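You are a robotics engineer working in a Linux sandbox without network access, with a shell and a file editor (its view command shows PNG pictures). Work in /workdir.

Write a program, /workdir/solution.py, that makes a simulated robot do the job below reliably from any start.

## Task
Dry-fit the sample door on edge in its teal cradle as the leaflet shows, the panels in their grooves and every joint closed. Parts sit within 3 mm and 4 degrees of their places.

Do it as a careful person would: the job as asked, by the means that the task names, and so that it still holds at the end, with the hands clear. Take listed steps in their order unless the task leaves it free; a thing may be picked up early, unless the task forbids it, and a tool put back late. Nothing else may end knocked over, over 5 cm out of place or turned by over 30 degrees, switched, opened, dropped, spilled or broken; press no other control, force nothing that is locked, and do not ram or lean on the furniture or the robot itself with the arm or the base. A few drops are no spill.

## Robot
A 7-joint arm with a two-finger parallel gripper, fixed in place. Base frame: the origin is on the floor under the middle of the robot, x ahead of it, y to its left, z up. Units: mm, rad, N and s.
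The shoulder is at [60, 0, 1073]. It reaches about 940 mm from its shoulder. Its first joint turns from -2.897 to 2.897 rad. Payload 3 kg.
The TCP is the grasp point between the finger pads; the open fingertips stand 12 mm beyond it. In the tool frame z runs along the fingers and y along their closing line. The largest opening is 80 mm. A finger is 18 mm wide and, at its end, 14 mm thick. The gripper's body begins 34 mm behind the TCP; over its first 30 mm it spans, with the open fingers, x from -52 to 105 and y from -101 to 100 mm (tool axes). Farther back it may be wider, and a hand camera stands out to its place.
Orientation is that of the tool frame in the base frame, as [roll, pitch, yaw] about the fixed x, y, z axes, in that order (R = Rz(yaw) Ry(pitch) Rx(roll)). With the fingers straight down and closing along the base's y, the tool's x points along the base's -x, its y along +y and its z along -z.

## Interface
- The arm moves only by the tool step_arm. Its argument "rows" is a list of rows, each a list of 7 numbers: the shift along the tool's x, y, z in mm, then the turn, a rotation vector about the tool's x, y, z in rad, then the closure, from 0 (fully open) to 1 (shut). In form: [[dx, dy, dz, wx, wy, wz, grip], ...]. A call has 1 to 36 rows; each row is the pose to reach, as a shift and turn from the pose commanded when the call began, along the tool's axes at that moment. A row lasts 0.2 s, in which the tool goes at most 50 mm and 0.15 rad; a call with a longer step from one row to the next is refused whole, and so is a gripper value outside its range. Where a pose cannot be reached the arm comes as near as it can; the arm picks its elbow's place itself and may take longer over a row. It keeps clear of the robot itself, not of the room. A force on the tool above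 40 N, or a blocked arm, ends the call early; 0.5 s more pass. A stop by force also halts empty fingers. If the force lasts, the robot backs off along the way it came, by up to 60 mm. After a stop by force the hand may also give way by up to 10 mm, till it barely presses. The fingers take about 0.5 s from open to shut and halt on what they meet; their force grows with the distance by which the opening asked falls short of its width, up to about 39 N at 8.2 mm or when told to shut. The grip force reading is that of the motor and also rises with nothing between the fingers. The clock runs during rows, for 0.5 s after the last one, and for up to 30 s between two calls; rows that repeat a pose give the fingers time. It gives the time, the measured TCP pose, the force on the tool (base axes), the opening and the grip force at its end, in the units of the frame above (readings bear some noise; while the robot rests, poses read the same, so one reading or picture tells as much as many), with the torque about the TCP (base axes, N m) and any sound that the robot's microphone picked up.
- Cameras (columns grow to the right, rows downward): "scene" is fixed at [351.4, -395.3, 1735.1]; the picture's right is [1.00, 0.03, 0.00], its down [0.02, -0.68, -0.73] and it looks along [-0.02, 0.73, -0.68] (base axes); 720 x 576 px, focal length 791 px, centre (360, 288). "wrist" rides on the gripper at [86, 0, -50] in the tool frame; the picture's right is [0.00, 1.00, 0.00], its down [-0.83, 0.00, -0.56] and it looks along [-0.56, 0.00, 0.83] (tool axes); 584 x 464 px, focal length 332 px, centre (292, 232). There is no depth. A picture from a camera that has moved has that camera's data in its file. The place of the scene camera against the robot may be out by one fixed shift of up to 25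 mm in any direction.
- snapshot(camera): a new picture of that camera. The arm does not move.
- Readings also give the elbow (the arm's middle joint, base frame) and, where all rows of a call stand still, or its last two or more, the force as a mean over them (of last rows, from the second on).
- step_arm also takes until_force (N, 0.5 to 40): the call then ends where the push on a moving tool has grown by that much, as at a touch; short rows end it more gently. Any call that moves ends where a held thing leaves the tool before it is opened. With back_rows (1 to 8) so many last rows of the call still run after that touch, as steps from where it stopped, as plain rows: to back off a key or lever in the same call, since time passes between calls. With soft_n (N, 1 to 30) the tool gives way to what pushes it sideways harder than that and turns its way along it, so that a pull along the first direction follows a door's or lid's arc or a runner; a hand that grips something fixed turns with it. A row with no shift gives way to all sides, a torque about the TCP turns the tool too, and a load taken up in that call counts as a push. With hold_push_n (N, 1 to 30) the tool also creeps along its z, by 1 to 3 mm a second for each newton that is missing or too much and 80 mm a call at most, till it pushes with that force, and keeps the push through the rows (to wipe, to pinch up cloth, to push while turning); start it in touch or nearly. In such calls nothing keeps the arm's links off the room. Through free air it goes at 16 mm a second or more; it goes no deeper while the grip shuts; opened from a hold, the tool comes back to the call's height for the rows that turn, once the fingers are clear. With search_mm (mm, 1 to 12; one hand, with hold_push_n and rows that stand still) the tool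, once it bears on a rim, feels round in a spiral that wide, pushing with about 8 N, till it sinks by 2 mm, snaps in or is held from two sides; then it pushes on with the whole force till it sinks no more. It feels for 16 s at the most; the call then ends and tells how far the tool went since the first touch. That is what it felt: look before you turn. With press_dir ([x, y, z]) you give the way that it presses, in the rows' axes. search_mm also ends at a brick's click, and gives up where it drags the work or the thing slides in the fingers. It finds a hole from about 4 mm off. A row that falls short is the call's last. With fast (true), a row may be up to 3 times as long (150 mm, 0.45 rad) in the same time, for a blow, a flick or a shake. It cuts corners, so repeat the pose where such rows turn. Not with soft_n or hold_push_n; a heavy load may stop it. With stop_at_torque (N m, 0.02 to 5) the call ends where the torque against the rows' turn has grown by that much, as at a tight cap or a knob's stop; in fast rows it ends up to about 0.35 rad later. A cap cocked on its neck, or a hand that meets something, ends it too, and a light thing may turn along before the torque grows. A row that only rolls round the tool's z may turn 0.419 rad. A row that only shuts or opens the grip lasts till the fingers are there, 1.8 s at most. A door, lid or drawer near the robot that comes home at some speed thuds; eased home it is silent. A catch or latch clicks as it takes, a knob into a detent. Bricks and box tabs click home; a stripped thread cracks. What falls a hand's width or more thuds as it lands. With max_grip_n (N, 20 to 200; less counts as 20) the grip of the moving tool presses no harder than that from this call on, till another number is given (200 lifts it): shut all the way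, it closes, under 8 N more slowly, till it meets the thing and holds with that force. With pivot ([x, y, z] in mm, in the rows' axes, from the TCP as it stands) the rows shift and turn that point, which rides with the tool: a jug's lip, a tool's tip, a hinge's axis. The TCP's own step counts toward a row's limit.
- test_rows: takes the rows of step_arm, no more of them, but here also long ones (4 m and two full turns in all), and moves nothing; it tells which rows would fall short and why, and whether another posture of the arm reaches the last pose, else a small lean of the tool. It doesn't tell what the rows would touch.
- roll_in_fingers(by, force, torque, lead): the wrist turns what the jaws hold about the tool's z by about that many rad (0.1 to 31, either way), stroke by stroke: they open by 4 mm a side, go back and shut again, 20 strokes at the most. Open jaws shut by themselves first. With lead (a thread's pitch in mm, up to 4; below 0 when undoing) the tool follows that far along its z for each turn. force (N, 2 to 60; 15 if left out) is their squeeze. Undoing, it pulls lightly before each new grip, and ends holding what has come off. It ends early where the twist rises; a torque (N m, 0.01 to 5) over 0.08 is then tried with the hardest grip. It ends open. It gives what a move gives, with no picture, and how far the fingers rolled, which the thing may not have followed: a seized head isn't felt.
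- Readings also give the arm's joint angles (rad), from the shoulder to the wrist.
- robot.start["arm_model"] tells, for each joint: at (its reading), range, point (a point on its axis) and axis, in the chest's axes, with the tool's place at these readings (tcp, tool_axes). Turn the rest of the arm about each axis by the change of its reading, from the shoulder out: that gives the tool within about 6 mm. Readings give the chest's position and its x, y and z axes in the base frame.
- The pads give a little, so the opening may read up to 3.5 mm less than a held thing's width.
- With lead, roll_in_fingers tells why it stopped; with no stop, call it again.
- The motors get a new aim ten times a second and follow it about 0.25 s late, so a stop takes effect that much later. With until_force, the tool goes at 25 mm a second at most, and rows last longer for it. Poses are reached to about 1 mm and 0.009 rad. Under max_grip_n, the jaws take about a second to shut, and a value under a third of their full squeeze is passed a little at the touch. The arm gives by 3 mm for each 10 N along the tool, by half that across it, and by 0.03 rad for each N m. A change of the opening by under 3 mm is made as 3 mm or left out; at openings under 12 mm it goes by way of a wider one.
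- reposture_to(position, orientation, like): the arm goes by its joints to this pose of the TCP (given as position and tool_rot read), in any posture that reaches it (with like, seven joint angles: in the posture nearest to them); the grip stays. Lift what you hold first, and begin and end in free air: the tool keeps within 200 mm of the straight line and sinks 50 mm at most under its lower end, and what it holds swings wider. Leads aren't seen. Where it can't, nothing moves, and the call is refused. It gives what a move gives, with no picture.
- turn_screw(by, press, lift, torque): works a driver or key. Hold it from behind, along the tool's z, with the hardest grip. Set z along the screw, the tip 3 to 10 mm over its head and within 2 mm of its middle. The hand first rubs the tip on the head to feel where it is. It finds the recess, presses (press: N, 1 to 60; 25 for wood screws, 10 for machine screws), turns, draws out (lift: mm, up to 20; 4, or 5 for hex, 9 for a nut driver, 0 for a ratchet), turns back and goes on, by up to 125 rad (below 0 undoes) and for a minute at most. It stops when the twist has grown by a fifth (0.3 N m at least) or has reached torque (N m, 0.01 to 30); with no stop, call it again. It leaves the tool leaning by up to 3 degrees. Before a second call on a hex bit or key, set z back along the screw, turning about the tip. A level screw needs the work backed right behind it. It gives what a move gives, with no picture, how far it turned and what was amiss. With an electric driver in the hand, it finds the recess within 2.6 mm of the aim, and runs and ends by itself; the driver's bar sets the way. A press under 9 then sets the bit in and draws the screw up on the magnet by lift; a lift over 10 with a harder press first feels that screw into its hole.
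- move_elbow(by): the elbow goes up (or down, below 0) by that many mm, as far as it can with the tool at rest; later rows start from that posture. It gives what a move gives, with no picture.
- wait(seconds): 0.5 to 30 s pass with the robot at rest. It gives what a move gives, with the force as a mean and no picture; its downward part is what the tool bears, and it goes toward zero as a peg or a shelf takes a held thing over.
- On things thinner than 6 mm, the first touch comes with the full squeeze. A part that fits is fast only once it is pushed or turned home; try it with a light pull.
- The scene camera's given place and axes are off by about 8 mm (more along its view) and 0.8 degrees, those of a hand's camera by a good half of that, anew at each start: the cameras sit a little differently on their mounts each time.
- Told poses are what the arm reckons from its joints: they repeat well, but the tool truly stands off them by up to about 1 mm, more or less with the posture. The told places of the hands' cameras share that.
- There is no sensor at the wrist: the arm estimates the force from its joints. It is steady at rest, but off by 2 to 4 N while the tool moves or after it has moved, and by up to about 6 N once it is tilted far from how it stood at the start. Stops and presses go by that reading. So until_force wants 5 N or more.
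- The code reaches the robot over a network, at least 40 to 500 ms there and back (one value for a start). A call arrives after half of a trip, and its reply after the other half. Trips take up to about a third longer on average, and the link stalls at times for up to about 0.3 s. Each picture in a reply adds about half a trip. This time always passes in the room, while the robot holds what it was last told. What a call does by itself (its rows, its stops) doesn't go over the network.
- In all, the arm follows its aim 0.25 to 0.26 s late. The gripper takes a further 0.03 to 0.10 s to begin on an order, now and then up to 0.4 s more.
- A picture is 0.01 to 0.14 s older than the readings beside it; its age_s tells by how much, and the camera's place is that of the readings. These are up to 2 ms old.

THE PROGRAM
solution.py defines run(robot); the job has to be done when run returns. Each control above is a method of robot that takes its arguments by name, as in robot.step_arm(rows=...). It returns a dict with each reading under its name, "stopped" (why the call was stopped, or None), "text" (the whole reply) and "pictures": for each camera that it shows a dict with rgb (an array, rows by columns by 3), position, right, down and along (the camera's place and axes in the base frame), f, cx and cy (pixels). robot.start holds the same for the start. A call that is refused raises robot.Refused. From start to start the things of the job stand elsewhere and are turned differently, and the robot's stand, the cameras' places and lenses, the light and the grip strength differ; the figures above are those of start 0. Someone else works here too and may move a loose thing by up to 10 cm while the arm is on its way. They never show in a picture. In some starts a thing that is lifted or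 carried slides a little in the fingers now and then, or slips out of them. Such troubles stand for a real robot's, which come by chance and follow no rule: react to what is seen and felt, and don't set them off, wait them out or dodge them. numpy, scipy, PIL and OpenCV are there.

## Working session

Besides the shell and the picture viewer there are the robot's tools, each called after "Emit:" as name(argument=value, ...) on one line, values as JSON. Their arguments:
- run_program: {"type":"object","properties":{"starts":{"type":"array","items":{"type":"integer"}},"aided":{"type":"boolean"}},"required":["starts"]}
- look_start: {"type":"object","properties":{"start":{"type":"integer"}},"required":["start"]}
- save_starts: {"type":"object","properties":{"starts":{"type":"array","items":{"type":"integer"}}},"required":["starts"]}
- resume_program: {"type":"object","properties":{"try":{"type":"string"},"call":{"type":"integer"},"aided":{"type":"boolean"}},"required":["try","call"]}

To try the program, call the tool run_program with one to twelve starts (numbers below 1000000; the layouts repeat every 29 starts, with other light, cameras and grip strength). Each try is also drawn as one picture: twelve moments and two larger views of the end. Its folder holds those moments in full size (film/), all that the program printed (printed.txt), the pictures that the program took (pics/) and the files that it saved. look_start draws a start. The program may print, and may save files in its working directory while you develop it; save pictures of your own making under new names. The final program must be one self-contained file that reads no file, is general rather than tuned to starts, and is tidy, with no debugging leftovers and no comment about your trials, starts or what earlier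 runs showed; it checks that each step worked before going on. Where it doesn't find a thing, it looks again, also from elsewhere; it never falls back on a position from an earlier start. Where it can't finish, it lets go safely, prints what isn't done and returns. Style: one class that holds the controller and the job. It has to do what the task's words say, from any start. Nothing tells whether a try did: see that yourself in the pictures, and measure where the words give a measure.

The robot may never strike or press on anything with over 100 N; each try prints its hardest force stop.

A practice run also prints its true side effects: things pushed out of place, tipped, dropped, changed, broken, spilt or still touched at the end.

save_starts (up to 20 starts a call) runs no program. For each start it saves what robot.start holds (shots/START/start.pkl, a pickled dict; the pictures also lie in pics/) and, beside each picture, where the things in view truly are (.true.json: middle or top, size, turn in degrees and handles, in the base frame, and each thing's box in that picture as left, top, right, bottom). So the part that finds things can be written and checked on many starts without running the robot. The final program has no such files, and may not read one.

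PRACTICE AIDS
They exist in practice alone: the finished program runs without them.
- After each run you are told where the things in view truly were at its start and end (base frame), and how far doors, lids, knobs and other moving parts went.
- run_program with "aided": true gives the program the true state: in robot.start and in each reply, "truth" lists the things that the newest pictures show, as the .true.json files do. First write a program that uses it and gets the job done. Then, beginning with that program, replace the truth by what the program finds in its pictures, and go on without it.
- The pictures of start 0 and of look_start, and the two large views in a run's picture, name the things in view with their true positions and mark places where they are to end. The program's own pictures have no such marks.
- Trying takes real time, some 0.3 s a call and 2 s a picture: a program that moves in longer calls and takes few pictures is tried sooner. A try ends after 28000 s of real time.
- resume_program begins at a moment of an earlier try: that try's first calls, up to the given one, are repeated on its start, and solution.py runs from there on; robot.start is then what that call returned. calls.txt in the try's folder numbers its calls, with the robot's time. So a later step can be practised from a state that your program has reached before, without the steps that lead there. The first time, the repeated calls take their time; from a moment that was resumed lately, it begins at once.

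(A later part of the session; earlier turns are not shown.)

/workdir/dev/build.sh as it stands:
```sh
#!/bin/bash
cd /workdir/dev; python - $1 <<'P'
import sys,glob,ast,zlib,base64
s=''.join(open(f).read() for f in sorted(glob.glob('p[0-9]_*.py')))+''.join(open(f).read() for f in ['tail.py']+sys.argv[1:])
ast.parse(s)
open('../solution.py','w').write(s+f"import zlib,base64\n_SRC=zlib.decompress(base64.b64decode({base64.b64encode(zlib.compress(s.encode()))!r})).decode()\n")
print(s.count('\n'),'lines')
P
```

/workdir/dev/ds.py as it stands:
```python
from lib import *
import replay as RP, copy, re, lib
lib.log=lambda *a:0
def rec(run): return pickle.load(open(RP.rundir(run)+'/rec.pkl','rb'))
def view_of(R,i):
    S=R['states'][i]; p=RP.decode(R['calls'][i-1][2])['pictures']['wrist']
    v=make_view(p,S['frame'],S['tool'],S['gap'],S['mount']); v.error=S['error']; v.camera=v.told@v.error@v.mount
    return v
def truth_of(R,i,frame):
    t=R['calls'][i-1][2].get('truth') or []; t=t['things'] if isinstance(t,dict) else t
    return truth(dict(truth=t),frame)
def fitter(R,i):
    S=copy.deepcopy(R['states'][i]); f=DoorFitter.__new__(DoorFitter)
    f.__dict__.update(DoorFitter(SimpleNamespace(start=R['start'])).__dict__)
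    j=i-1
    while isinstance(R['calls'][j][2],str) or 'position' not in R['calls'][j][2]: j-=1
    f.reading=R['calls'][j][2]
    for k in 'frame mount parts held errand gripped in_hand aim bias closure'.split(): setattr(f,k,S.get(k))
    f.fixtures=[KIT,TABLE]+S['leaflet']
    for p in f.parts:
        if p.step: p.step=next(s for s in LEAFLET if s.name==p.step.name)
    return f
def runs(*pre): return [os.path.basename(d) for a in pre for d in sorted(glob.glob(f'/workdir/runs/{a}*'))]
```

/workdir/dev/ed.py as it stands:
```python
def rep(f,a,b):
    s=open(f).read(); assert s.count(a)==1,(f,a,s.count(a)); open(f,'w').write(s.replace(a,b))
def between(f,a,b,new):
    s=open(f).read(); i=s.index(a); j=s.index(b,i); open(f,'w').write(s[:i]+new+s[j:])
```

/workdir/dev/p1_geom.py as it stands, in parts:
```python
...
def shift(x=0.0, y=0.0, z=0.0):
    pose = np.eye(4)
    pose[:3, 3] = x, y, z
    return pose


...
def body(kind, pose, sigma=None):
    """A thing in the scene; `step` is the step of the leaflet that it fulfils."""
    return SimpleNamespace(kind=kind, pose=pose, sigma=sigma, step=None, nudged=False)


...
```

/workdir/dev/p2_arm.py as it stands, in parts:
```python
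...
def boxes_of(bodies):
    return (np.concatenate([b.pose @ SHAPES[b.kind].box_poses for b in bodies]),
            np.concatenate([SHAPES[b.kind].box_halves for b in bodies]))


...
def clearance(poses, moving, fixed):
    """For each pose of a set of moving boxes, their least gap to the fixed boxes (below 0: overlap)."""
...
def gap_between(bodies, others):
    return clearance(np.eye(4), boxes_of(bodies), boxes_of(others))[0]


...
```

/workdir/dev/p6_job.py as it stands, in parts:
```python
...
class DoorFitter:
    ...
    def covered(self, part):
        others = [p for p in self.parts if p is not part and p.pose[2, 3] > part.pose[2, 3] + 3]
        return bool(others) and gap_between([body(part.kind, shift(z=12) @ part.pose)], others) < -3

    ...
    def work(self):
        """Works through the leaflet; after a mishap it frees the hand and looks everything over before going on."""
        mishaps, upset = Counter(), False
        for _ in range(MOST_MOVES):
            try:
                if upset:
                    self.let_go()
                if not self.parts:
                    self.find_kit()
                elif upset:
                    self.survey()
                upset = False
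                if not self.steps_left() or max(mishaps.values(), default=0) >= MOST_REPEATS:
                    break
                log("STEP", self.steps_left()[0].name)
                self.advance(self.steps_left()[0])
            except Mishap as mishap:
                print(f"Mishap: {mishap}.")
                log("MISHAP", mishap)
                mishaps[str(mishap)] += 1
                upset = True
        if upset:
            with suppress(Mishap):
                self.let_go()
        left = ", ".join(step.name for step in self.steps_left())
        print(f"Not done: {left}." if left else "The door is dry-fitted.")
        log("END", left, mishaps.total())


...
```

```bash
cd /workdir/runs && for r in 028_start183 028_start187 028_start190 028_start188; do echo == $r; grep -v "inspect\|STEP" $r/log.txt | grep -B3 -A3 "MISHAP the fingers missed\|MISHAP the arm was\|would not go in" | cut -c1-210; done
```

```text
== 028_start183
321 lower [0.31 -0.05 -0.78] [-1.3 1.9 -2.1] True
323 pick top stile 0.83 72 [200 -135 9.5] [0 6.5 -0 -26.1 -112.9 112.9] [230 -125 160] 0
328 hover top stile 0.76 [0 -2 0.04 0.03 0.07 0.13] [200 -135 7.5]
331 MISHAP the arm was stopped: stopped in row 9: the force on the tool changed by as much as was asked; the commanded pose now lies on the row's line, as far along as the tool got
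349 stock [pan[-70 -0 109]0.72 bot[0 0 33]0.77 end[-138 0 110]0.70 pan[66 -0 109]0.67 mid[-1 -0 110]0.63 end[137 -0 110]0.62 top[200 -136 9]0.76]
349 pick top stile 1.7 72 [200 -135.9 8.8] [0 -9 0 -88.3 20.4 -20.4] [230 -125 160] 0
352 hover top stile 0.81 [0 0.06 -0.01 -0 0 -0.5] [200 -135.9 8.7]
--
421 lower [0.11 1.2 10.5] [1.3 2.9 -0.7] True
424 lower [-0.09 0.58 10.7] [-1 3.8 -2.1] True
427 lower [-0.49 0.55 10.5] [0 2.1 0.3] True
427 MISHAP the top stile would not go in
428 lifted 18.9 [-0.8 3.8 -4.3]
433 hold top stile 0.8 [-0 0.42 -0.01 0.07 0.01 -0.12] [199.7 -134.7 62.2]
435 hold top stile 0.72 [-0.02 0.12 -0.12 0.02 0.24 -0.12] [199.6 -134.5 30.4]
== 028_start187
52 pick end rail 0.83 72 [-266.1 -128.7 8.9] [-0 6.5 -40 35.2 -35.2 84.9] [-137.5 0 110] 0
58 hover end rail 0.83 [0.35 1 -0.6 0.21 -0.03 0.67] [-265.5 -129.1 9.9]
62 gap 0 30.8 [0.8 0.9 2.3]
62 MISHAP the fingers missed the end rail
81 stock [bot[0 0 32]0.81 pan[310 -60 65]0.80 pan[311 51 63]0.79 top[216 95 22]0.86 mid[-346 11 9]0.84 end[-205 115 10]0.77 end[-323 -113 9]0.75]
81 pick end rail 0.5 72 [-204.7 115.2 9.5] [0 4 15 69.3 69.3 -69.3] [0 -118 9.5] 0
84 hover end rail 0.72 [0.38 0.88 0.24 0.54 -0.09 0.89] [-205.2 115.2 10.4]
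== 028_start190
201 pick end rail 3 72 [-373.6 -94.7 16.6] [0 4 0 60.4 74.5 -60.4] [0 -118 9.5] 12
204 hover end rail 0.54 [0.06 0.29 0.19 0.25 0.02 -0.22] [-373.8 -94.9 16.8]
208 gap 0 22.9 [-0.4 -1.5 -0.6]
208 MISHAP the fingers missed the end rail
227 stock [pan[-68 -0 109]0.78 bot[0 -0 33]0.83 end[-138 -0 110]0.78 mid[-0 -0 110]0.80 top[216 95 21]0.83 pan[310 -60 65]0.72 end[-276 -127 9]0.72]
227 pick end rail 0.83 72 [-275.7 -126.7 9.5] [0 6.5 40 100.8 100.8 -41.8] [137.5 0 110] 0
231 hover end rail 0.79 [0.17 0.71 -0.32 0.32 0.08 0.48] [-275.4 -126.8 10.2]
== 028_start188
159 stock [bot[0 -0 32]0.82 pan[310 -60 65]0.84 top[218 96 22]0.76 end[-365 125 10]0.83 mid[-148 -155 10]0.81 pan[310 51 64]0.81 end[-140 81 23]0.82]
159 pick end rail 1.3 72 [-364.9 124.9 9.6] [-0 6.5 -40 39 -39 83.7] [-137.5 0 110] 0
162 hover end rail 0.78 [0.1 0.56 0.07 0.05 0.09 0.41] [-365 124.9 10.2]
165 MISHAP the arm was stopped: stopped in row 7: the force on the tool changed by as much as was asked; the commanded pose now lies on the row's line, as far along as the tool got
183 stock [bot[0 -0 33]0.82 pan[311 -60 65]0.82 top[217 96 21]0.78 mid[-148 -155 10]0.80 pan[310 52 63]0.81 end[-140 81 23]0.80 end[-361 95 9]0.85]
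183 pick end rail 2.2 72 [-360.9 95 9.3] [-0 9 -40 39 -39 83.7] [-137.5 0 110] 0
186 hover end rail 0.8 [-0.19 1.2 -0.21 0.31 -0.13 0.61] [-360.6 95 10.6]
```

```bash
cd /workdir/dev && cat x_drop.py slips2.py && timeout 500 python slips2.py 025 026 027 028 | cut -c1-200
```

```text
DROPS = [["bottom stile"], ["top stile"], ["top stile"], ["top stile 2"], ["top stile 2"], ["bottom stile"]]
EXTRA = ["end rail", "mid rail", "end rail 2"]
class Dropper(DoorFitter):
    armed = None
    def swing(self, joints, splits=3):
        name = self.held and self.held.kind + (" 2" if self.held.kind != "mid rail" and len(self.steps_left()) <= 3 else "")
        if name in self.todo and self.rng.random() < (0.6 if apart(forward(self.arm, joints[None])[0][0], self.frame @ self.errand.end.pose)[0] > 260 else 1):
            self.todo.remove(name)
            super().swing(self.joints + (joints - self.joints) * self.rng.uniform(0.05, 1))
            part, self.held = self.held, None
            log("DROPPED", part.kind, part.pose[:3, 3])
            self.set_fingers(self.gap + 12)
            part.pose = self.errand.start.pose
            raise Mishap("dropped")
        super().swing(joints, splits)
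    def work(self):
        self.rng = rng = np.random.default_rng(int(abs(self.robot.start["pictures"]["scene"]["f"]) * 1000))
        self.todo = list(DROPS[rng.integers(len(DROPS))]) + ([EXTRA[rng.integers(len(EXTRA))]] if EXTRA else [])
        log("TODO", self.todo)
        super().work()
def _run(robot): Dropper(robot).work()
from ds import *
for run in runs(*sys.argv[1:]):
    try: L=open(f'/workdir/runs/{run}/log.txt').read().split('\n')
    except: continue
    S=[i for i,l in enumerate(L) if 'slipped' in l]
    if not S: continue
    R=rec(run)
    if not R.get('states'): continue
    frame=list(R['states'].values())[0]['frame']
    for i in S:
        n=int(L[i].split()[0]); g=[int(l.split()[0]) for l in L[:i] if ' gap ' in l][-1]
        pk=[l for l in L[:i] if ' pick ' in l][-1]
        pos=lambda c: apply(inv(frame),c[2]['position']).round().astype(int).tolist()
        C=[c for c in R['calls'][:n] if not isinstance(c[2],str) and 'position' in c[2]]
        st=[l for l in L[i:] if ' stock ' in l]
        kind=L[i].split()[3][:3]
        print(run[:3],run[9:],n,kind,'cost',re.search(r'[a-z] ([0-9.]+) ',pk[5:]).group(1),'call+',n-g,C[-1][0][:4],pos(C[-2]),pos(C[-1]),f"t {C[-2][2]['time_s']-R['calls'][g-1][2]['time_s']:.1f}-{C[-1][2]['time_s']-R['calls'][g-1][2]['time_s']:.1f}",'->',' '.join(x for x in re.findall(r'[a-z]{3}\[[^]]*\]',st[0]) if x[:3]==kind) if st else '')
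025 153 225 pan cost 0 call+ 1 step [311, -60, 106] [310, -59, 165] t 0.0-2.2 -> pan[-70 -0 109] pan[319 -60 65]
025 153 249 pan cost 0 call+ 1 step [319, -60, 106] [319, -59, 160] t 0.0-2.0 -> pan[-70 -0 109] pan[318 -60 65]
025 155 44 top cost 0 call+ 3 repo [-1, 110, 101] [188, 103, 135] t 2.8-4.3 -> top[151 112 22]
025 155 224 end cost 4.7 call+ 1 step [-345, -121, 19] [-345, -121, 49] t 0.0-1.4 -> end[-138 0 110] end[-390 -105 10]
025 156 47 top cost 0.42 call+ 6 step [216, 95, 72] [216, 95, 58] t 7.0-8.8 -> top[218 96 21]
025 156 168 end cost 1 call+ 3 repo [-410, -181, 100] [-308, -30, 165] t 2.7-4.7 -> end[-138 -0 110] end[-339 -3 17]
025 156 198 end cost 0 call+ 2 step [-334, -42, 67] [-334, -42, 71] t 1.7-2.3 -> end[-138 -0 110] end[-338 -7 17]
025 156 226 end cost 0 call+ 1 step [-330, -46, 27] [-330, -45, 61] t 0.0-1.5 -> end[-137 -0 110] end[-338 -9 17]
025 156 305 top cost 0 call+ 4 repo [184, 83, 208] [45, 31, 254] t 4.3-6.1 -> top[48 39 31]
025 158 21 bot cost 0 call+ 2 step [-24, -114, 67] [-24, -114, 100] t 2.1-3.7 -> bot[-17 -146 9]
025 158 163 end cost 0.83 call+ 1 step [-226, -129, 16] [-225, -129, 56] t 0.0-1.9 -> end[-265 -128 9] end[-205 115 9]
025 158 265 mid cost 1.7 call+ 4 repo [-343, 38, 115] [-357, 67, 150] t 34.7-37.3 -> mid[-393 76 9]
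025 158 411 pan cost 0 call+ 1 step [310, -61, 105] [310, -60, 162] t 0.0-2.4 -> pan[-69 -0 109] pan[320 -60 64]
025 159 67 end cost 0 call+ 4 repo [-252, -38, 232] [-225, -28, 232] t 8.1-9.6 -> end[-366 125 9] end[-289 14 17]
026 156 65 end cost 0.83 call+ 3 repo [60, -147, 100] [34, -123, 111] t 3.1-5.0 -> end[1 -131 10] end[-422 -134 10]
026 156 118 pan cost 0 call+ 3 repo [311, 50, 198] [79, 58, 284] t 3.4-5.3 -> pan[310 -60 65] pan[115 31 57]
026 168 41 top cost 0 call+ 2 step [-1, 109, 67] [-2, 110, 100] t 1.8-2.7 -> top[-1 143 9]
027 169 155 mid cost 0 call+ 1 step [54, 0, 146] [54, -1, 197] t 0.0-2.1 -> mid[54 -0 110]
027 177 42 top cost 0 call+ 3 repo [-2, 110, 100] [186, 101, 135] t 2.9-4.4 -> top[151 144 9]
027 177 154 top cost 0.83 call+ 2 step [216, 95, 56] [216, 96, 100] t 1.9-3.0 -> top[217 101 8]
027 177 177 top cost 2.2 call+ 1 step [241, 100, 20] [243, 99, 52] t 0.0-1.5 -> top[218 101 8]
027 177 201 top cost 1.7 call+ 2 step [219, 101, 60] [219, 101, 66] t 1.7-2.3 -> top[220 102 9]
027 177 288 top cost 6.2 call+ 6 step [160, -135, 100] [160, -135, 59] t 9.0-10.1 -> top[199 -136 9]
028 182 130 mid cost 0.83 call+ 3 repo [-403, -105, 100] [-231, -64, 265] t 2.9-24.3 -> 
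028 186 47 top cost 0 call+ 6 step [217, 95, 67] [216, 95, 66] t 7.7-8.9 -> top[217 96 21]
028 186 219 mid cost 0 call+ 1 step [55, 0, 147] [55, 0, 197] t 0.0-2.3 -> mid[55 -0 110]
028 188 87 pan cost 0 call+ 3 repo [310, 50, 199] [-5, 35, 321] t 3.5-5.2 -> pan[310 -60 65] pan[-28 44 35]
028 188 284 end cost 0 call+ 1 step [-140, 82, 28] [-140, 82, 88] t 0.0-2.1 -> end[-137 -0 110] end[-142 87 22]
028 190 159 mid cost 0 call+ 1 step [55, 1, 147] [55, 0, 197] t 0.0-2.1 -> mid[55 -0 110]
```

```bash
cd /workdir/dev && python - <<'E'
from ed import *
rep('p2_arm.py','''    return clearance(np.eye(4), boxes_of(bodies), boxes_of(others))[0]''','''    return clearance(np.eye(4), boxes_of(bodies), boxes_of(others))[0] if bodies and others else np.inf''')
rep('p6_job.py','return bool(others) and gap_between([body(part.kind, shift(z=12)','return gap_between([body(part.kind, shift(z=12)')
rep('p6_job.py','''            except Mishap as mishap:
                print''','''            except (Mishap, self.robot.Refused) as mishap:
                print''')
rep('p6_job.py','with suppress(Mishap):','with suppress(Mishap, self.robot.Refused):')
E
./build.sh; grep -n "gap_between" p6_job.py | wc -l
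```

```text
1764 lines
7
```

Emit:
run_program(starts=[191,192,193,194,195,196,197,198,199,200,201,202])

```text
start 191: the program ran to its end; ended at 516 s after 281 calls; force stops 0; side effects: none; picture: runs/029_start191/film.png
truly, at the start (base frame, mm): door stile middle [315.0, 473.0, 754.0], turned 127.0 degrees; door stile middle [552.0, 608.0, 754.0], turned -45.0 degrees; end rail middle [69.0, 730.0, 741.0], turned -79.0 degrees; mid rail middle [147.0, 626.0, 741.0], turned -6.0 degrees; end rail middle [236.0, 782.0, 741.0], turned -171.0 degrees; door panel middle [651.0, 269.0, 796.0], turned -45.0 degrees; door panel middle [728.0, 346.0, 796.0], turned -45.0 degrees
truly, at the end (base frame, mm): door stile middle [474.0, 530.0, 764.0], turned 135.0 degrees; door stile middle [474.0, 530.0, 919.0], turned -45.0 degrees; end rail middle [377.0, 628.0, 842.0], turned -45.0 degrees; mid rail middle [473.0, 531.0, 842.0], turned -45.0 degrees; end rail middle [571.0, 433.0, 842.0], turned 135.0 degrees; door panel middle [521.0, 483.0, 841.0], turned -45.0 degrees; door panel middle [425.0, 580.0, 841.0], turned -45.0 degrees; door cradle middle [474.0, 530.0, 777.0], turned -45.0 degrees; sample door kit board middle [474.0, 530.0, 743.0], turned -45.0 degrees
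The door is dry-fitted.
calls 281 real 674 | 281 END  0

start 192: the program ran to its end; ended at 740 s after 375 calls; force stops 0; side effects: none; picture: runs/029_start192/film.png
truly, at the start (base frame, mm): door stile middle [482.0, -43.0, 754.0], turned 75.0 degrees; door stile middle [720.0, 140.0, 754.0], turned -90.0 degrees; end rail middle [704.0, 353.0, 741.0], turned 152.0 degrees; mid rail middle [662.0, 489.0, 741.0], turned -90.0 degrees; end rail middle [460.0, 475.0, 741.0], turned 149.0 degrees; door panel middle [550.0, -170.0, 796.0], turned -90.0 degrees; door panel middle [660.0, -170.0, 796.0], turned -90.0 degrees
truly, at the end (base frame, mm): door stile middle [610.0, 141.0, 764.0], turned 90.0 degrees; door stile middle [611.0, 142.0, 919.0], turned -90.0 degrees; end rail middle [611.0, 2.0, 842.0], turned 90.0 degrees; mid rail middle [611.0, 141.0, 842.0], turned -90.0 degrees; end rail middle [610.0, 278.0, 842.0], turned -90.0 degrees; door panel middle [611.0, 73.0, 841.0], turned -90.0 degrees; door panel middle [610.0, 211.0, 841.0], turned -90.0 degrees; door cradle middle [610.0, 140.0, 777.0], turned -90.0 degrees; sample door kit board middle [610.0, 140.0, 743.0], turned -90.0 degrees
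Mishap: a part of the door is not where it was put.
Mishap: the mid rail slipped out of the fingers.
The door is dry-fitted.
calls 375 real 817 | 375 END  2

start 193: the program ran to its end; ended at 531 s after 240 calls; force stops 0; side effects: none; picture: runs/029_start193/film.png
truly, at the start (base frame, mm): door stile middle [562.0, 119.0, 754.0], turned 95.0 degrees; door stile middle [820.0, 90.0, 754.0], turned -90.0 degrees; end rail middle [837.0, 389.0, 743.0], turned -57.0 degrees; mid rail middle [574.0, 479.0, 741.0], turned -129.0 degrees; end rail middle [643.0, 482.0, 756.0], turned 174.0 degrees; door panel middle [650.0, -220.0, 796.0], turned -90.0 degrees; door panel middle [760.0, -220.0, 796.0], turned -90.0 degrees
truly, at the end (base frame, mm): door stile middle [710.0, 89.0, 764.0], turned 90.0 degrees; door stile middle [711.0, 90.0, 919.0], turned -90.0 degrees; end rail middle [710.0, -48.0, 842.0], turned 90.0 degrees; mid rail middle [710.0, 91.0, 842.0], turned 90.0 degrees; end rail middle [711.0, 228.0, 842.0], turned -90.0 degrees; door panel middle [710.0, 22.0, 841.0], turned -90.0 degrees; door panel middle [711.0, 159.0, 841.0], turned -90.0 degrees; door cradle middle [710.0, 90.0, 777.0], turned -90.0 degrees; sample door kit board middle [710.0, 90.0, 743.0], turned -90.0 degrees
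The door is dry-fitted.
calls 240 real 697 | 240 END  0

start 194: the program ran to its end; ended at 482 s after 274 calls; force stops 0; side effects: none; picture: runs/029_start194/film.png
truly, at the start (base frame, mm): door stile middle [501.0, 305.0, 754.0], turned -30.0 degrees; door stile middle [481.0, 679.0, 754.0], turned -45.0 degrees; end rail middle [11.0, 781.0, 741.0], turned 167.0 degrees; mid rail middle [56.0, 749.0, 741.0], turned 170.0 degrees; end rail middle [129.0, 668.0, 741.0], turned -113.0 degrees; door panel middle [580.0, 339.0, 796.0], turned -45.0 degrees; door panel middle [658.0, 417.0, 796.0], turned -45.0 degrees; door cradle middle [403.0, 601.0, 777.0], turned -45.0 degrees; sample door kit board middle [403.0, 601.0, 743.0], turned -45.0 degrees
truly, at the end (base frame, mm): door stile middle [403.0, 602.0, 764.0], turned -45.0 degrees; door stile middle [403.0, 602.0, 919.0], turned -45.0 degrees; end rail middle [501.0, 504.0, 842.0], turned 135.0 degrees; mid rail middle [403.0, 602.0, 842.0], turned -45.0 degrees; end rail middle [306.0, 699.0, 842.0], turned -45.0 degrees; door panel middle [451.0, 553.0, 841.0], turned -45.0 degrees; door panel middle [354.0, 651.0, 841.0], turned -45.0 degrees; door cradle middle [403.0, 601.0, 777.0], turned -45.0 degrees; sample door kit board middle [403.0, 601.0, 743.0], turned -45.0 degrees
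The door is dry-fitted.
calls 274 real 617 | 274 END  0

start 195: the program ran to its end; ended at 461 s after 254 calls; force stops 0; side effects: none; picture: runs/029_start195/film.png
truly, at the start (base frame, mm): door stile middle [323.0, 282.0, 742.0], turned -47.0 degrees; door stile middle [445.0, 573.0, 754.0], turned -45.0 degrees; end rail middle [165.0, 789.0, 741.0], turned -80.0 degrees; mid rail middle [-28.0, 687.0, 741.0], turned -19.0 degrees; end rail middle [284.0, 783.0, 741.0], turned 128.0 degrees; door panel middle [544.0, 233.0, 796.0], turned -45.0 degrees; door panel middle [622.0, 311.0, 796.0], turned -45.0 degrees; door cradle middle [368.0, 495.0, 777.0], turned -45.0 degrees; sample door kit board middle [368.0, 495.0, 743.0], turned -45.0 degrees
truly, at the end (base frame, mm): door stile middle [368.0, 495.0, 764.0], turned -45.0 degrees; door stile middle [368.0, 495.0, 919.0], turned -45.0 degrees; end rail middle [270.0, 593.0, 842.0], turned -45.0 degrees; mid rail middle [368.0, 495.0, 842.0], turned -45.0 degrees; end rail middle [464.0, 399.0, 842.0], turned 135.0 degrees; door panel middle [416.0, 447.0, 841.0], turned -45.0 degrees; door panel middle [319.0, 544.0, 841.0], turned -45.0 degrees; door cradle middle [368.0, 495.0, 777.0], turned -45.0 degrees; sample door kit board middle [368.0, 495.0, 743.0], turned -45.0 degrees
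The door is dry-fitted.
calls 254 real 596 | 254 END  0

start 196: the program ran to its end; ended at 469 s after 270 calls; force stops 0; side effects: none; picture: runs/029_start196/film.png
truly, at the start (base frame, mm): door stile middle [346.0, 375.0, 754.0], turned 126.0 degrees; door stile middle [481.0, 537.0, 754.0], turned -45.0 degrees; end rail middle [301.0, 750.0, 741.0], turned 139.0 degrees; mid rail middle [195.0, 780.0, 741.0], turned -50.0 degrees; end rail middle [110.0, 558.0, 741.0], turned -107.0 degrees; door panel middle [580.0, 198.0, 796.0], turned -45.0 degrees; door panel middle [658.0, 276.0, 796.0], turned -45.0 degrees; door cradle middle [403.0, 460.0, 777.0], turned -45.0 degrees; sample door kit board middle [403.0, 460.0, 743.0], turned -45.0 degrees
truly, at the end (base frame, mm): door stile middle [403.0, 460.0, 764.0], turned 135.0 degrees; door stile middle [404.0, 460.0, 919.0], turned -45.0 degrees; end rail middle [501.0, 363.0, 842.0], turned 135.0 degrees; mid rail middle [403.0, 460.0, 842.0], turned -45.0 degrees; end rail middle [306.0, 558.0, 842.0], turned -45.0 degrees; door panel middle [354.0, 509.0, 841.0], turned -45.0 degrees; door panel middle [451.0, 412.0, 841.0], turned -45.0 degrees; door cradle middle [403.0, 460.0, 777.0], turned -45.0 degrees; sample door kit board middle [403.0, 460.0, 743.0], turned -45.0 degrees
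The door is dry-fitted.
calls 270 real 598 | 270 END  0

start 197: the program ran to its end; ended at 548 s after 302 calls; force stops 0; side effects: none; picture: runs/029_start197/film.png
truly, at the start (base frame, mm): door stile middle [320.0, 325.0, 754.0], turned -38.0 degrees; door stile middle [445.0, 502.0, 754.0], turned -45.0 degrees; end rail middle [208.0, 733.0, 741.0], turned 63.0 degrees; mid rail middle [-21.0, 636.0, 741.0], turned -133.0 degrees; end rail middle [85.0, 739.0, 741.0], turned -40.0 degrees; door panel middle [544.0, 163.0, 796.0], turned -45.0 degrees; door panel middle [622.0, 240.0, 796.0], turned -45.0 degrees
truly, at the end (base frame, mm): door stile middle [368.0, 424.0, 764.0], turned -45.0 degrees; door stile middle [368.0, 424.0, 919.0], turned -45.0 degrees; end rail middle [270.0, 522.0, 842.0], turned -45.0 degrees; mid rail middle [368.0, 424.0, 842.0], turned 135.0 degrees; end rail middle [465.0, 327.0, 842.0], turned 135.0 degrees; door panel middle [416.0, 376.0, 841.0], turned -45.0 degrees; door panel middle [319.0, 473.0, 841.0], turned -45.0 degrees; door cradle middle [368.0, 424.0, 777.0], turned -45.0 degrees; sample door kit board middle [368.0, 424.0, 743.0], turned -45.0 degrees
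Mishap: the top stile slipped out of the fingers.
Mishap: the end rail slipped out of the fingers.
Mishap: the panel slipped out of the fingers.
The door is dry-fitted.
calls 302 real 663 | 302 END  3

start 198: the program ran to its end; ended at 546 s after 264 calls; force stops 0; side effects: none; picture: runs/029_start198/film.png
truly, at the start (base frame, mm): door stile middle [547.0, -320.0, 754.0], turned 45.0 degrees; door stile middle [714.0, -445.0, 754.0], turned -135.0 degrees; end rail middle [910.0, -43.0, 741.0], turned -134.0 degrees; mid rail middle [840.0, -100.0, 753.0], turned 174.0 degrees; end rail middle [812.0, -6.0, 741.0], turned 161.0 degrees; door panel middle [375.0, -544.0, 796.0], turned -135.0 degrees; door panel middle [453.0, -622.0, 796.0], turned -135.0 degrees
truly, at the end (base frame, mm): door stile middle [636.0, -368.0, 764.0], turned 45.0 degrees; door stile middle [637.0, -368.0, 919.0], turned -135.0 degrees; end rail middle [539.0, -465.0, 842.0], turned 45.0 degrees; mid rail middle [636.0, -368.0, 842.0], turned -135.0 degrees; end rail middle [734.0, -270.0, 842.0], turned -135.0 degrees; door panel middle [588.0, -416.0, 841.0], turned -135.0 degrees; door panel middle [685.0, -320.0, 841.0], turned -135.0 degrees; door cradle middle [636.0, -368.0, 777.0], turned -135.0 degrees; sample door kit board middle [636.0, -368.0, 743.0], turned -135.0 degrees
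The door is dry-fitted.
calls 264 real 665 | 264 END  0

start 199: the program ran to its end; ended at 532 s after 293 calls; force stops 0; side effects: none; picture: runs/029_start199/film.png
truly, at the start (base frame, mm): door stile middle [339.0, 361.0, 754.0], turned 128.0 degrees; door stile middle [516.0, 502.0, 754.0], turned -45.0 degrees; end rail middle [157.0, 529.0, 741.0], turned -132.0 degrees; mid rail middle [55.0, 631.0, 741.0], turned 31.0 degrees; end rail middle [345.0, 666.0, 741.0], turned 34.0 degrees; door panel middle [615.0, 163.0, 796.0], turned -45.0 degrees; door panel middle [693.0, 240.0, 796.0], turned -45.0 degrees; door cradle middle [438.0, 424.0, 777.0], turned -45.0 degrees; sample door kit board middle [438.0, 424.0, 743.0], turned -45.0 degrees; sample door leaflet middle [602.0, 647.0, 853.0], turned -47.0 degrees
truly, at the end (base frame, mm): door stile middle [438.0, 425.0, 764.0], turned 135.0 degrees; door stile middle [439.0, 424.0, 919.0], turned -45.0 degrees; end rail middle [341.0, 522.0, 842.0], turned -45.0 degrees; mid rail middle [438.0, 425.0, 842.0], turned -45.0 degrees; end rail middle [535.0, 328.0, 842.0], turned 134.0 degrees; door panel middle [486.0, 377.0, 841.0], turned -45.0 degrees; door panel middle [390.0, 474.0, 841.0], turned -45.0 degrees; door cradle middle [438.0, 424.0, 777.0], turned -45.0 degrees; sample door kit board middle [438.0, 424.0, 743.0], turned -45.0 degrees
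Mishap: the mid rail slipped out of the fingers.
The door is dry-fitted.
calls 293 real 670 | 293 END  1

start 200: the program ran to its end; ended at 436 s after 236 calls; force stops 0; side effects: none; picture: runs/029_start200/film.png
truly, at the start (base frame, mm): door stile middle [560.0, 104.0, 754.0], turned 104.0 degrees; door stile middle [820.0, 40.0, 754.0], turned -90.0 degrees; end rail middle [623.0, 198.0, 741.0], turned 171.0 degrees; mid rail middle [553.0, 380.0, 741.0], turned 111.0 degrees; end rail middle [860.0, 303.0, 741.0], turned 118.0 degrees; door panel middle [650.0, -270.0, 796.0], turned -90.0 degrees; door panel middle [760.0, -270.0, 796.0], turned -90.0 degrees
truly, at the end (base frame, mm): door stile middle [710.0, 40.0, 764.0], turned 90.0 degrees; door stile middle [710.0, 41.0, 919.0], turned -90.0 degrees; end rail middle [710.0, -98.0, 842.0], turned 90.0 degrees; mid rail middle [711.0, 41.0, 842.0], turned -90.0 degrees; end rail middle [710.0, 178.0, 842.0], turned -90.0 degrees; door panel middle [710.0, -28.0, 841.0], turned -90.0 degrees; door panel middle [710.0, 110.0, 841.0], turned -90.0 degrees; door cradle middle [710.0, 40.0, 777.0], turned -90.0 degrees; sample door kit board middle [710.0, 40.0, 743.0], turned -90.0 degrees
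The door is dry-fitted.
calls 236 real 607 | 236 END  0

start 201: the program ran to its end; ended at 519 s after 256 calls; force stops 0; side effects: none; picture: runs/029_start201/film.png
truly, at the start (base frame, mm): door stile middle [292.0, 378.0, 754.0], turned -25.0 degrees; door stile middle [481.0, 537.0, 754.0], turned -45.0 degrees; end rail middle [284.0, 770.0, 741.0], turned 76.0 degrees; mid rail middle [74.0, 629.0, 741.0], turned 41.0 degrees; end rail middle [112.0, 517.0, 740.0], turned 149.0 degrees; door panel middle [580.0, 198.0, 796.0], turned -45.0 degrees; door panel middle [658.0, 276.0, 796.0], turned -45.0 degrees; door cradle middle [403.0, 460.0, 777.0], turned -45.0 degrees; sample door kit board middle [403.0, 460.0, 743.0], turned -45.0 degrees
truly, at the end (base frame, mm): door stile middle [404.0, 460.0, 764.0], turned -45.0 degrees; door stile middle [404.0, 459.0, 919.0], turned -45.0 degrees; end rail middle [501.0, 363.0, 842.0], turned 134.0 degrees; mid rail middle [402.0, 461.0, 842.0], turned -45.0 degrees; end rail middle [306.0, 557.0, 842.0], turned -45.0 degrees; door panel middle [452.0, 412.0, 841.0], turned -45.0 degrees; door panel middle [354.0, 509.0, 841.0], turned -45.0 degrees; door cradle middle [403.0, 460.0, 777.0], turned -45.0 degrees; sample door kit board middle [403.0, 460.0, 743.0], turned -45.0 degrees
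The door is dry-fitted.
calls 256 real 673 | 256 END  0

start 202: the program ran to its end; ended at 484 s after 258 calls; force stops 0; side effects: none; picture: runs/029_start202/film.png
truly, at the start (base frame, mm): door stile middle [238.0, 410.0, 754.0], turned -58.0 degrees; door stile middle [481.0, 537.0, 754.0], turned -45.0 degrees; end rail middle [309.0, 754.0, 741.0], turned 166.0 degrees; mid rail middle [50.0, 635.0, 741.0], turned -154.0 degrees; end rail middle [174.0, 599.0, 753.0], turned 68.0 degrees; door panel middle [580.0, 198.0, 796.0], turned -45.0 degrees; door panel middle [658.0, 276.0, 796.0], turned -45.0 degrees
truly, at the end (base frame, mm): door stile middle [403.0, 460.0, 764.0], turned -45.0 degrees; door stile middle [403.0, 460.0, 919.0], turned -45.0 degrees; end rail middle [500.0, 362.0, 842.0], turned 135.0 degrees; mid rail middle [403.0, 460.0, 842.0], turned 135.0 degrees; end rail middle [306.0, 557.0, 842.0], turned -45.0 degrees; door panel middle [451.0, 411.0, 841.0], turned -45.0 degrees; door panel middle [354.0, 509.0, 841.0], turned -45.0 degrees; door cradle middle [403.0, 460.0, 777.0], turned -45.0 degrees; sample door kit board middle [403.0, 460.0, 743.0], turned -45.0 degrees
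The door is dry-fitted.
calls 258 real 630 | 258 END  0
```

```bash
cd /workdir; ls; ls dev; ls runs | tail -15; wc -l dev/p*.py; cat dev/build.sh
```

```text
dev
pics
runs
shots
solution.py
start0
tools_truth.py
v
bak1
bak2
bak3
bak4
base.py
build.sh
cache
cache.py
calls.py
cj.py
collect.py
crop.py
data.py
ds.py
ed.py
ex1.py
ex2.py
heard.py
holds.py
k1.txt
k2.txt
kh.py
kin.py
kinsim.py
lib.py
lostlib.py
meas.py
meas2.py
mkdoors.py
mkholds.py
mkinit.py
mkins.py
mklost.py
mkrep.py
mktop.py
mont.py
n1.txt
n2.txt
n_search.py
near.py
near2.py
near3.py
near4.py
near5.py
old2_p4.txt
old2_p6.txt
old3_p4.txt
old3_p6.txt
old_p6.txt
ov.py
ovs.py
p1_geom.py
p2_arm.py
p3_old.txt
p3_vis.py
p4_find.py
p5_grasp.py
p6_job.py
paths.py
replay.py
rsim.py
s1.txt
s2.txt
showl.py
slips.py
slips2.py
st.py
states.py
t1.py
t10.py
t104.py
t11.py
t110.py
t12.py
t13.py
t14.py
t15.py
t16.py
t17.py
t18.py
t19.py
t2.py
t20.py
t21.py
t22.py
t23.py
t24.py
t25.py
t26.py
t27.py
t28.py
t29.py
t3.py
t30.py
t31.py
t32.py
t33.py
t34.py
t35.py
t4.py
t40.py
t41.py
t42.py
t5.py
t50.py
t6.py
t60.py
t61.py
t62.py
t63.py
t64.py
t65.py
t66.py
t67.py
t7.py
t8.py
t9.py
tail.py
tl.py
tl2.py
tr.py
tsw.py
tsw2.py
vw.py
why.py
x_drop.py
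x_pan.py
x_top.py
028_start188
028_start189
028_start190
029_start191
029_start192
029_start193
029_start194
029_start195
029_start196
029_start197
029_start198
029_start199
029_start200
029_start201
029_start202
  204 dev/p1_geom.py
  130 dev/p2_arm.py
  181 dev/p3_vis.py
  316 dev/p4_find.py
  136 dev/p5_grasp.py
  743 dev/p6_job.py
   17 dev/paths.py
 1727 total
#!/bin/bash
cd /workdir/dev; python - $1 <<'P'
import sys,glob,ast,zlib,base64
s=''.join(open(f).read() for f in sorted(glob.glob('p[0-9]_*.py')))+''.join(open(f).read() for f in ['tail.py']+sys.argv[1:])
ast.parse(s)
open('../solution.py','w').write(s+f"import zlib,base64\n_SRC=zlib.decompress(base64.b64decode({base64.b64encode(zlib.compress(s.encode()))!r})).decode()\n")
print(s.count('\n'),'lines')
P
```

```bash
cd /workdir; cat runs/029_start192/printed.txt | head -30; grep -n "not where" -B25 -A25 runs/029_start192/log.txt | cut -c1-220 | head -120
```

```text
Mishap: a part of the door is not where it was put.
Mishap: the mid rail slipped out of the fingers.
The door is dry-fitted.
calls 375 real 817 | 375 END  2
28-80 inspect end rail 0.75 [-137.9 0.23 110.1] 0.04 True
29-80 inspect bottom stile 0.86 [-0.06 0.23 32.5] 0.03 True
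30-80 STEP left panel
31-80 pick panel 0 28 [310.9 50.6 64.2] [0 0 40.5 180 0 0] [-68.8 0 109.5] 0
32-82 hover panel 0.74 [-0.73 -0.38 0.2 -0.01 -0.03 0.13] [310.1 50.2 64.4]
33-86 gap 6 23.7 [-2.4 -0.3 5.1]
34-87 lifted 6 [-0.9 -1 -1]
35-91 hold panel 0.78 [0.21 -0.66 -0.26 0.11 0.12 -0.13] [-67.7 0.09 280.7]
36-93 hold panel 0.78 [0.09 -0.43 -0.25 0.22 0.16 -0.07] [-68.5 0.07 247.3]
37-96 lower [-0.82 0.16 0.82] [-2 -1.5 1.9] True
38-101 inspect end rail 0.6 [-138 0.24 110] 0.05 True
39-101 inspect panel 0.78 [-70 -0.08 109.5] 0.01 True
40-101 inspect bottom stile 0.81 [-0.07 0.3 32.5] 0.06 True
41-101 STEP mid rail
42-101 pick mid rail 1.3 72 [-349 52.4 9.6] [0 -6.5 -40 -39 -39 -83.7] [55 0 110] 0
43-104 hover mid rail 0.81 [-0.24 -0.09 -0.03 0.29 0.07 -0.14] [-349.3 52.4 9.7]
44-108 gap 45 23.5 [-3.2 -1.7 0.9]
45-109 lifted 44 [-3.4 -1.5 -0.8]
46-115 hold mid rail 0.6 [-11.9 -0.24 0.45 0.3 1.1 -0.04] [54.4 -7.3 168.9]
47-117 hold mid rail 0.59 [-1.2 -1.1 -2.6 -0.18 1.5 -0.22] [54.2 8.9 121.2]
48-119 lower [0 -0.01 -7.6] [0.5 0.6 1.1] False
49-125 inspect mid rail 0.27 [56.5 -0.07 110] 0.02 False
50-125 inspect end rail 0.62 [-137.8 0.13 110] 0.05 True
51-125 inspect panel 0.79 [-69.9 -0.17 109.4] 0.03 True
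52-125 inspect bottom stile 0.66 [-0.08 0.22 32.5] 0.05 True
53:125 MISHAP a part of the door is not where it was put
54-128 inspect end rail 0.63 [-137.8 0.14 110] 0.07 True
55-128 inspect panel 0.79 [-69.9 -0.1 109.5] 0.02 True
56-128 inspect bottom stile 0.65 [-0.08 0.24 32.5] 0.04 True
57-152 stock [pan[-70 -0 109]0.74 bot[-0 0 33]0.83 end[-138 0 110]0.72 top[218 96 21]0.79 end[-213 94 10]0.76 mid[56 -40 42]0.78 pan[310 -60 64]0.71]
58-152 STEP mid rail
59-152 pick mid rail 0 72 [56.3 -40.4 42.1] [0 4 0 69.3 69.3 -69.3] [0 -118 9.5] 0
60-156 hover mid rail 0.92 [0.09 0.35 -0.17 0.7 0.19 -0.5] [56.2 -40.8 42.3]
61-160 gap 44.6 24 [-3.5 -0.4 1.1]
62-161 lifted 44.6 [-3.8 -0.7 -1.7]
63-167 hold mid rail 0.62 [-0.2 -0.47 0.6 -0.02 -0.86 -0.02] [0.54 -116.6 48.1]
64-169 hold mid rail 0.6 [-0.22 -0.24 0.32 -0.01 -0.86 0.03] [-0.35 -118.7 19]
65-171 lower [0.15 0.13 0.91] [-1.6 -0.3 -0.1] True
66-173 STEP mid rail
67-173 pick mid rail 0.83 72 [0 -118 9.5] [-0 6.5 -40 35.2 -35.2 84.9] [55 0 110] 0
68-179 hover mid rail 0.81 [0.16 0.14 0.77 -0.03 -0.06 -0.07] [-0.16 -117.2 9.6]
69-183 gap 45 24.1 [-4 -1 0.7]
70-184 lifted 45 [-2.6 -2.5 -1.6]
71-187 MISHAP the mid rail slipped out of the fingers
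72-194 inspect end rail 0.69 [-137.8 0.01 110] 0.03 True
73-194 inspect panel 0.77 [-70.4 -0.13 109.4] 0.02 True
74-194 inspect bottom stile 0.81 [-0.06 0.33 32.5] 0.05 True
75-207 stock [pan[-70 -0 109]0.74 bot[-0 0 33]0.83 end[-138 0 110]0.72 top[218 97 21]0.81 end[-213 94 9]0.79 mid[-67 -90 9]0.81 pan[310 -60 64]0.70]
76-207 STEP mid rail
77-207 drag mid rail [-66.5 -89.5 9.4] [-72.2 -106.6 9.4] [18 0] 56 -3.7 0 [-0 -21 0 -0 127.3 127.3]
78-210 hover mid rail 0.85 [-0.12 -0.23 -0.18 0.22 -0.2 0.3] [-66.4 -89.7 9.6]
```

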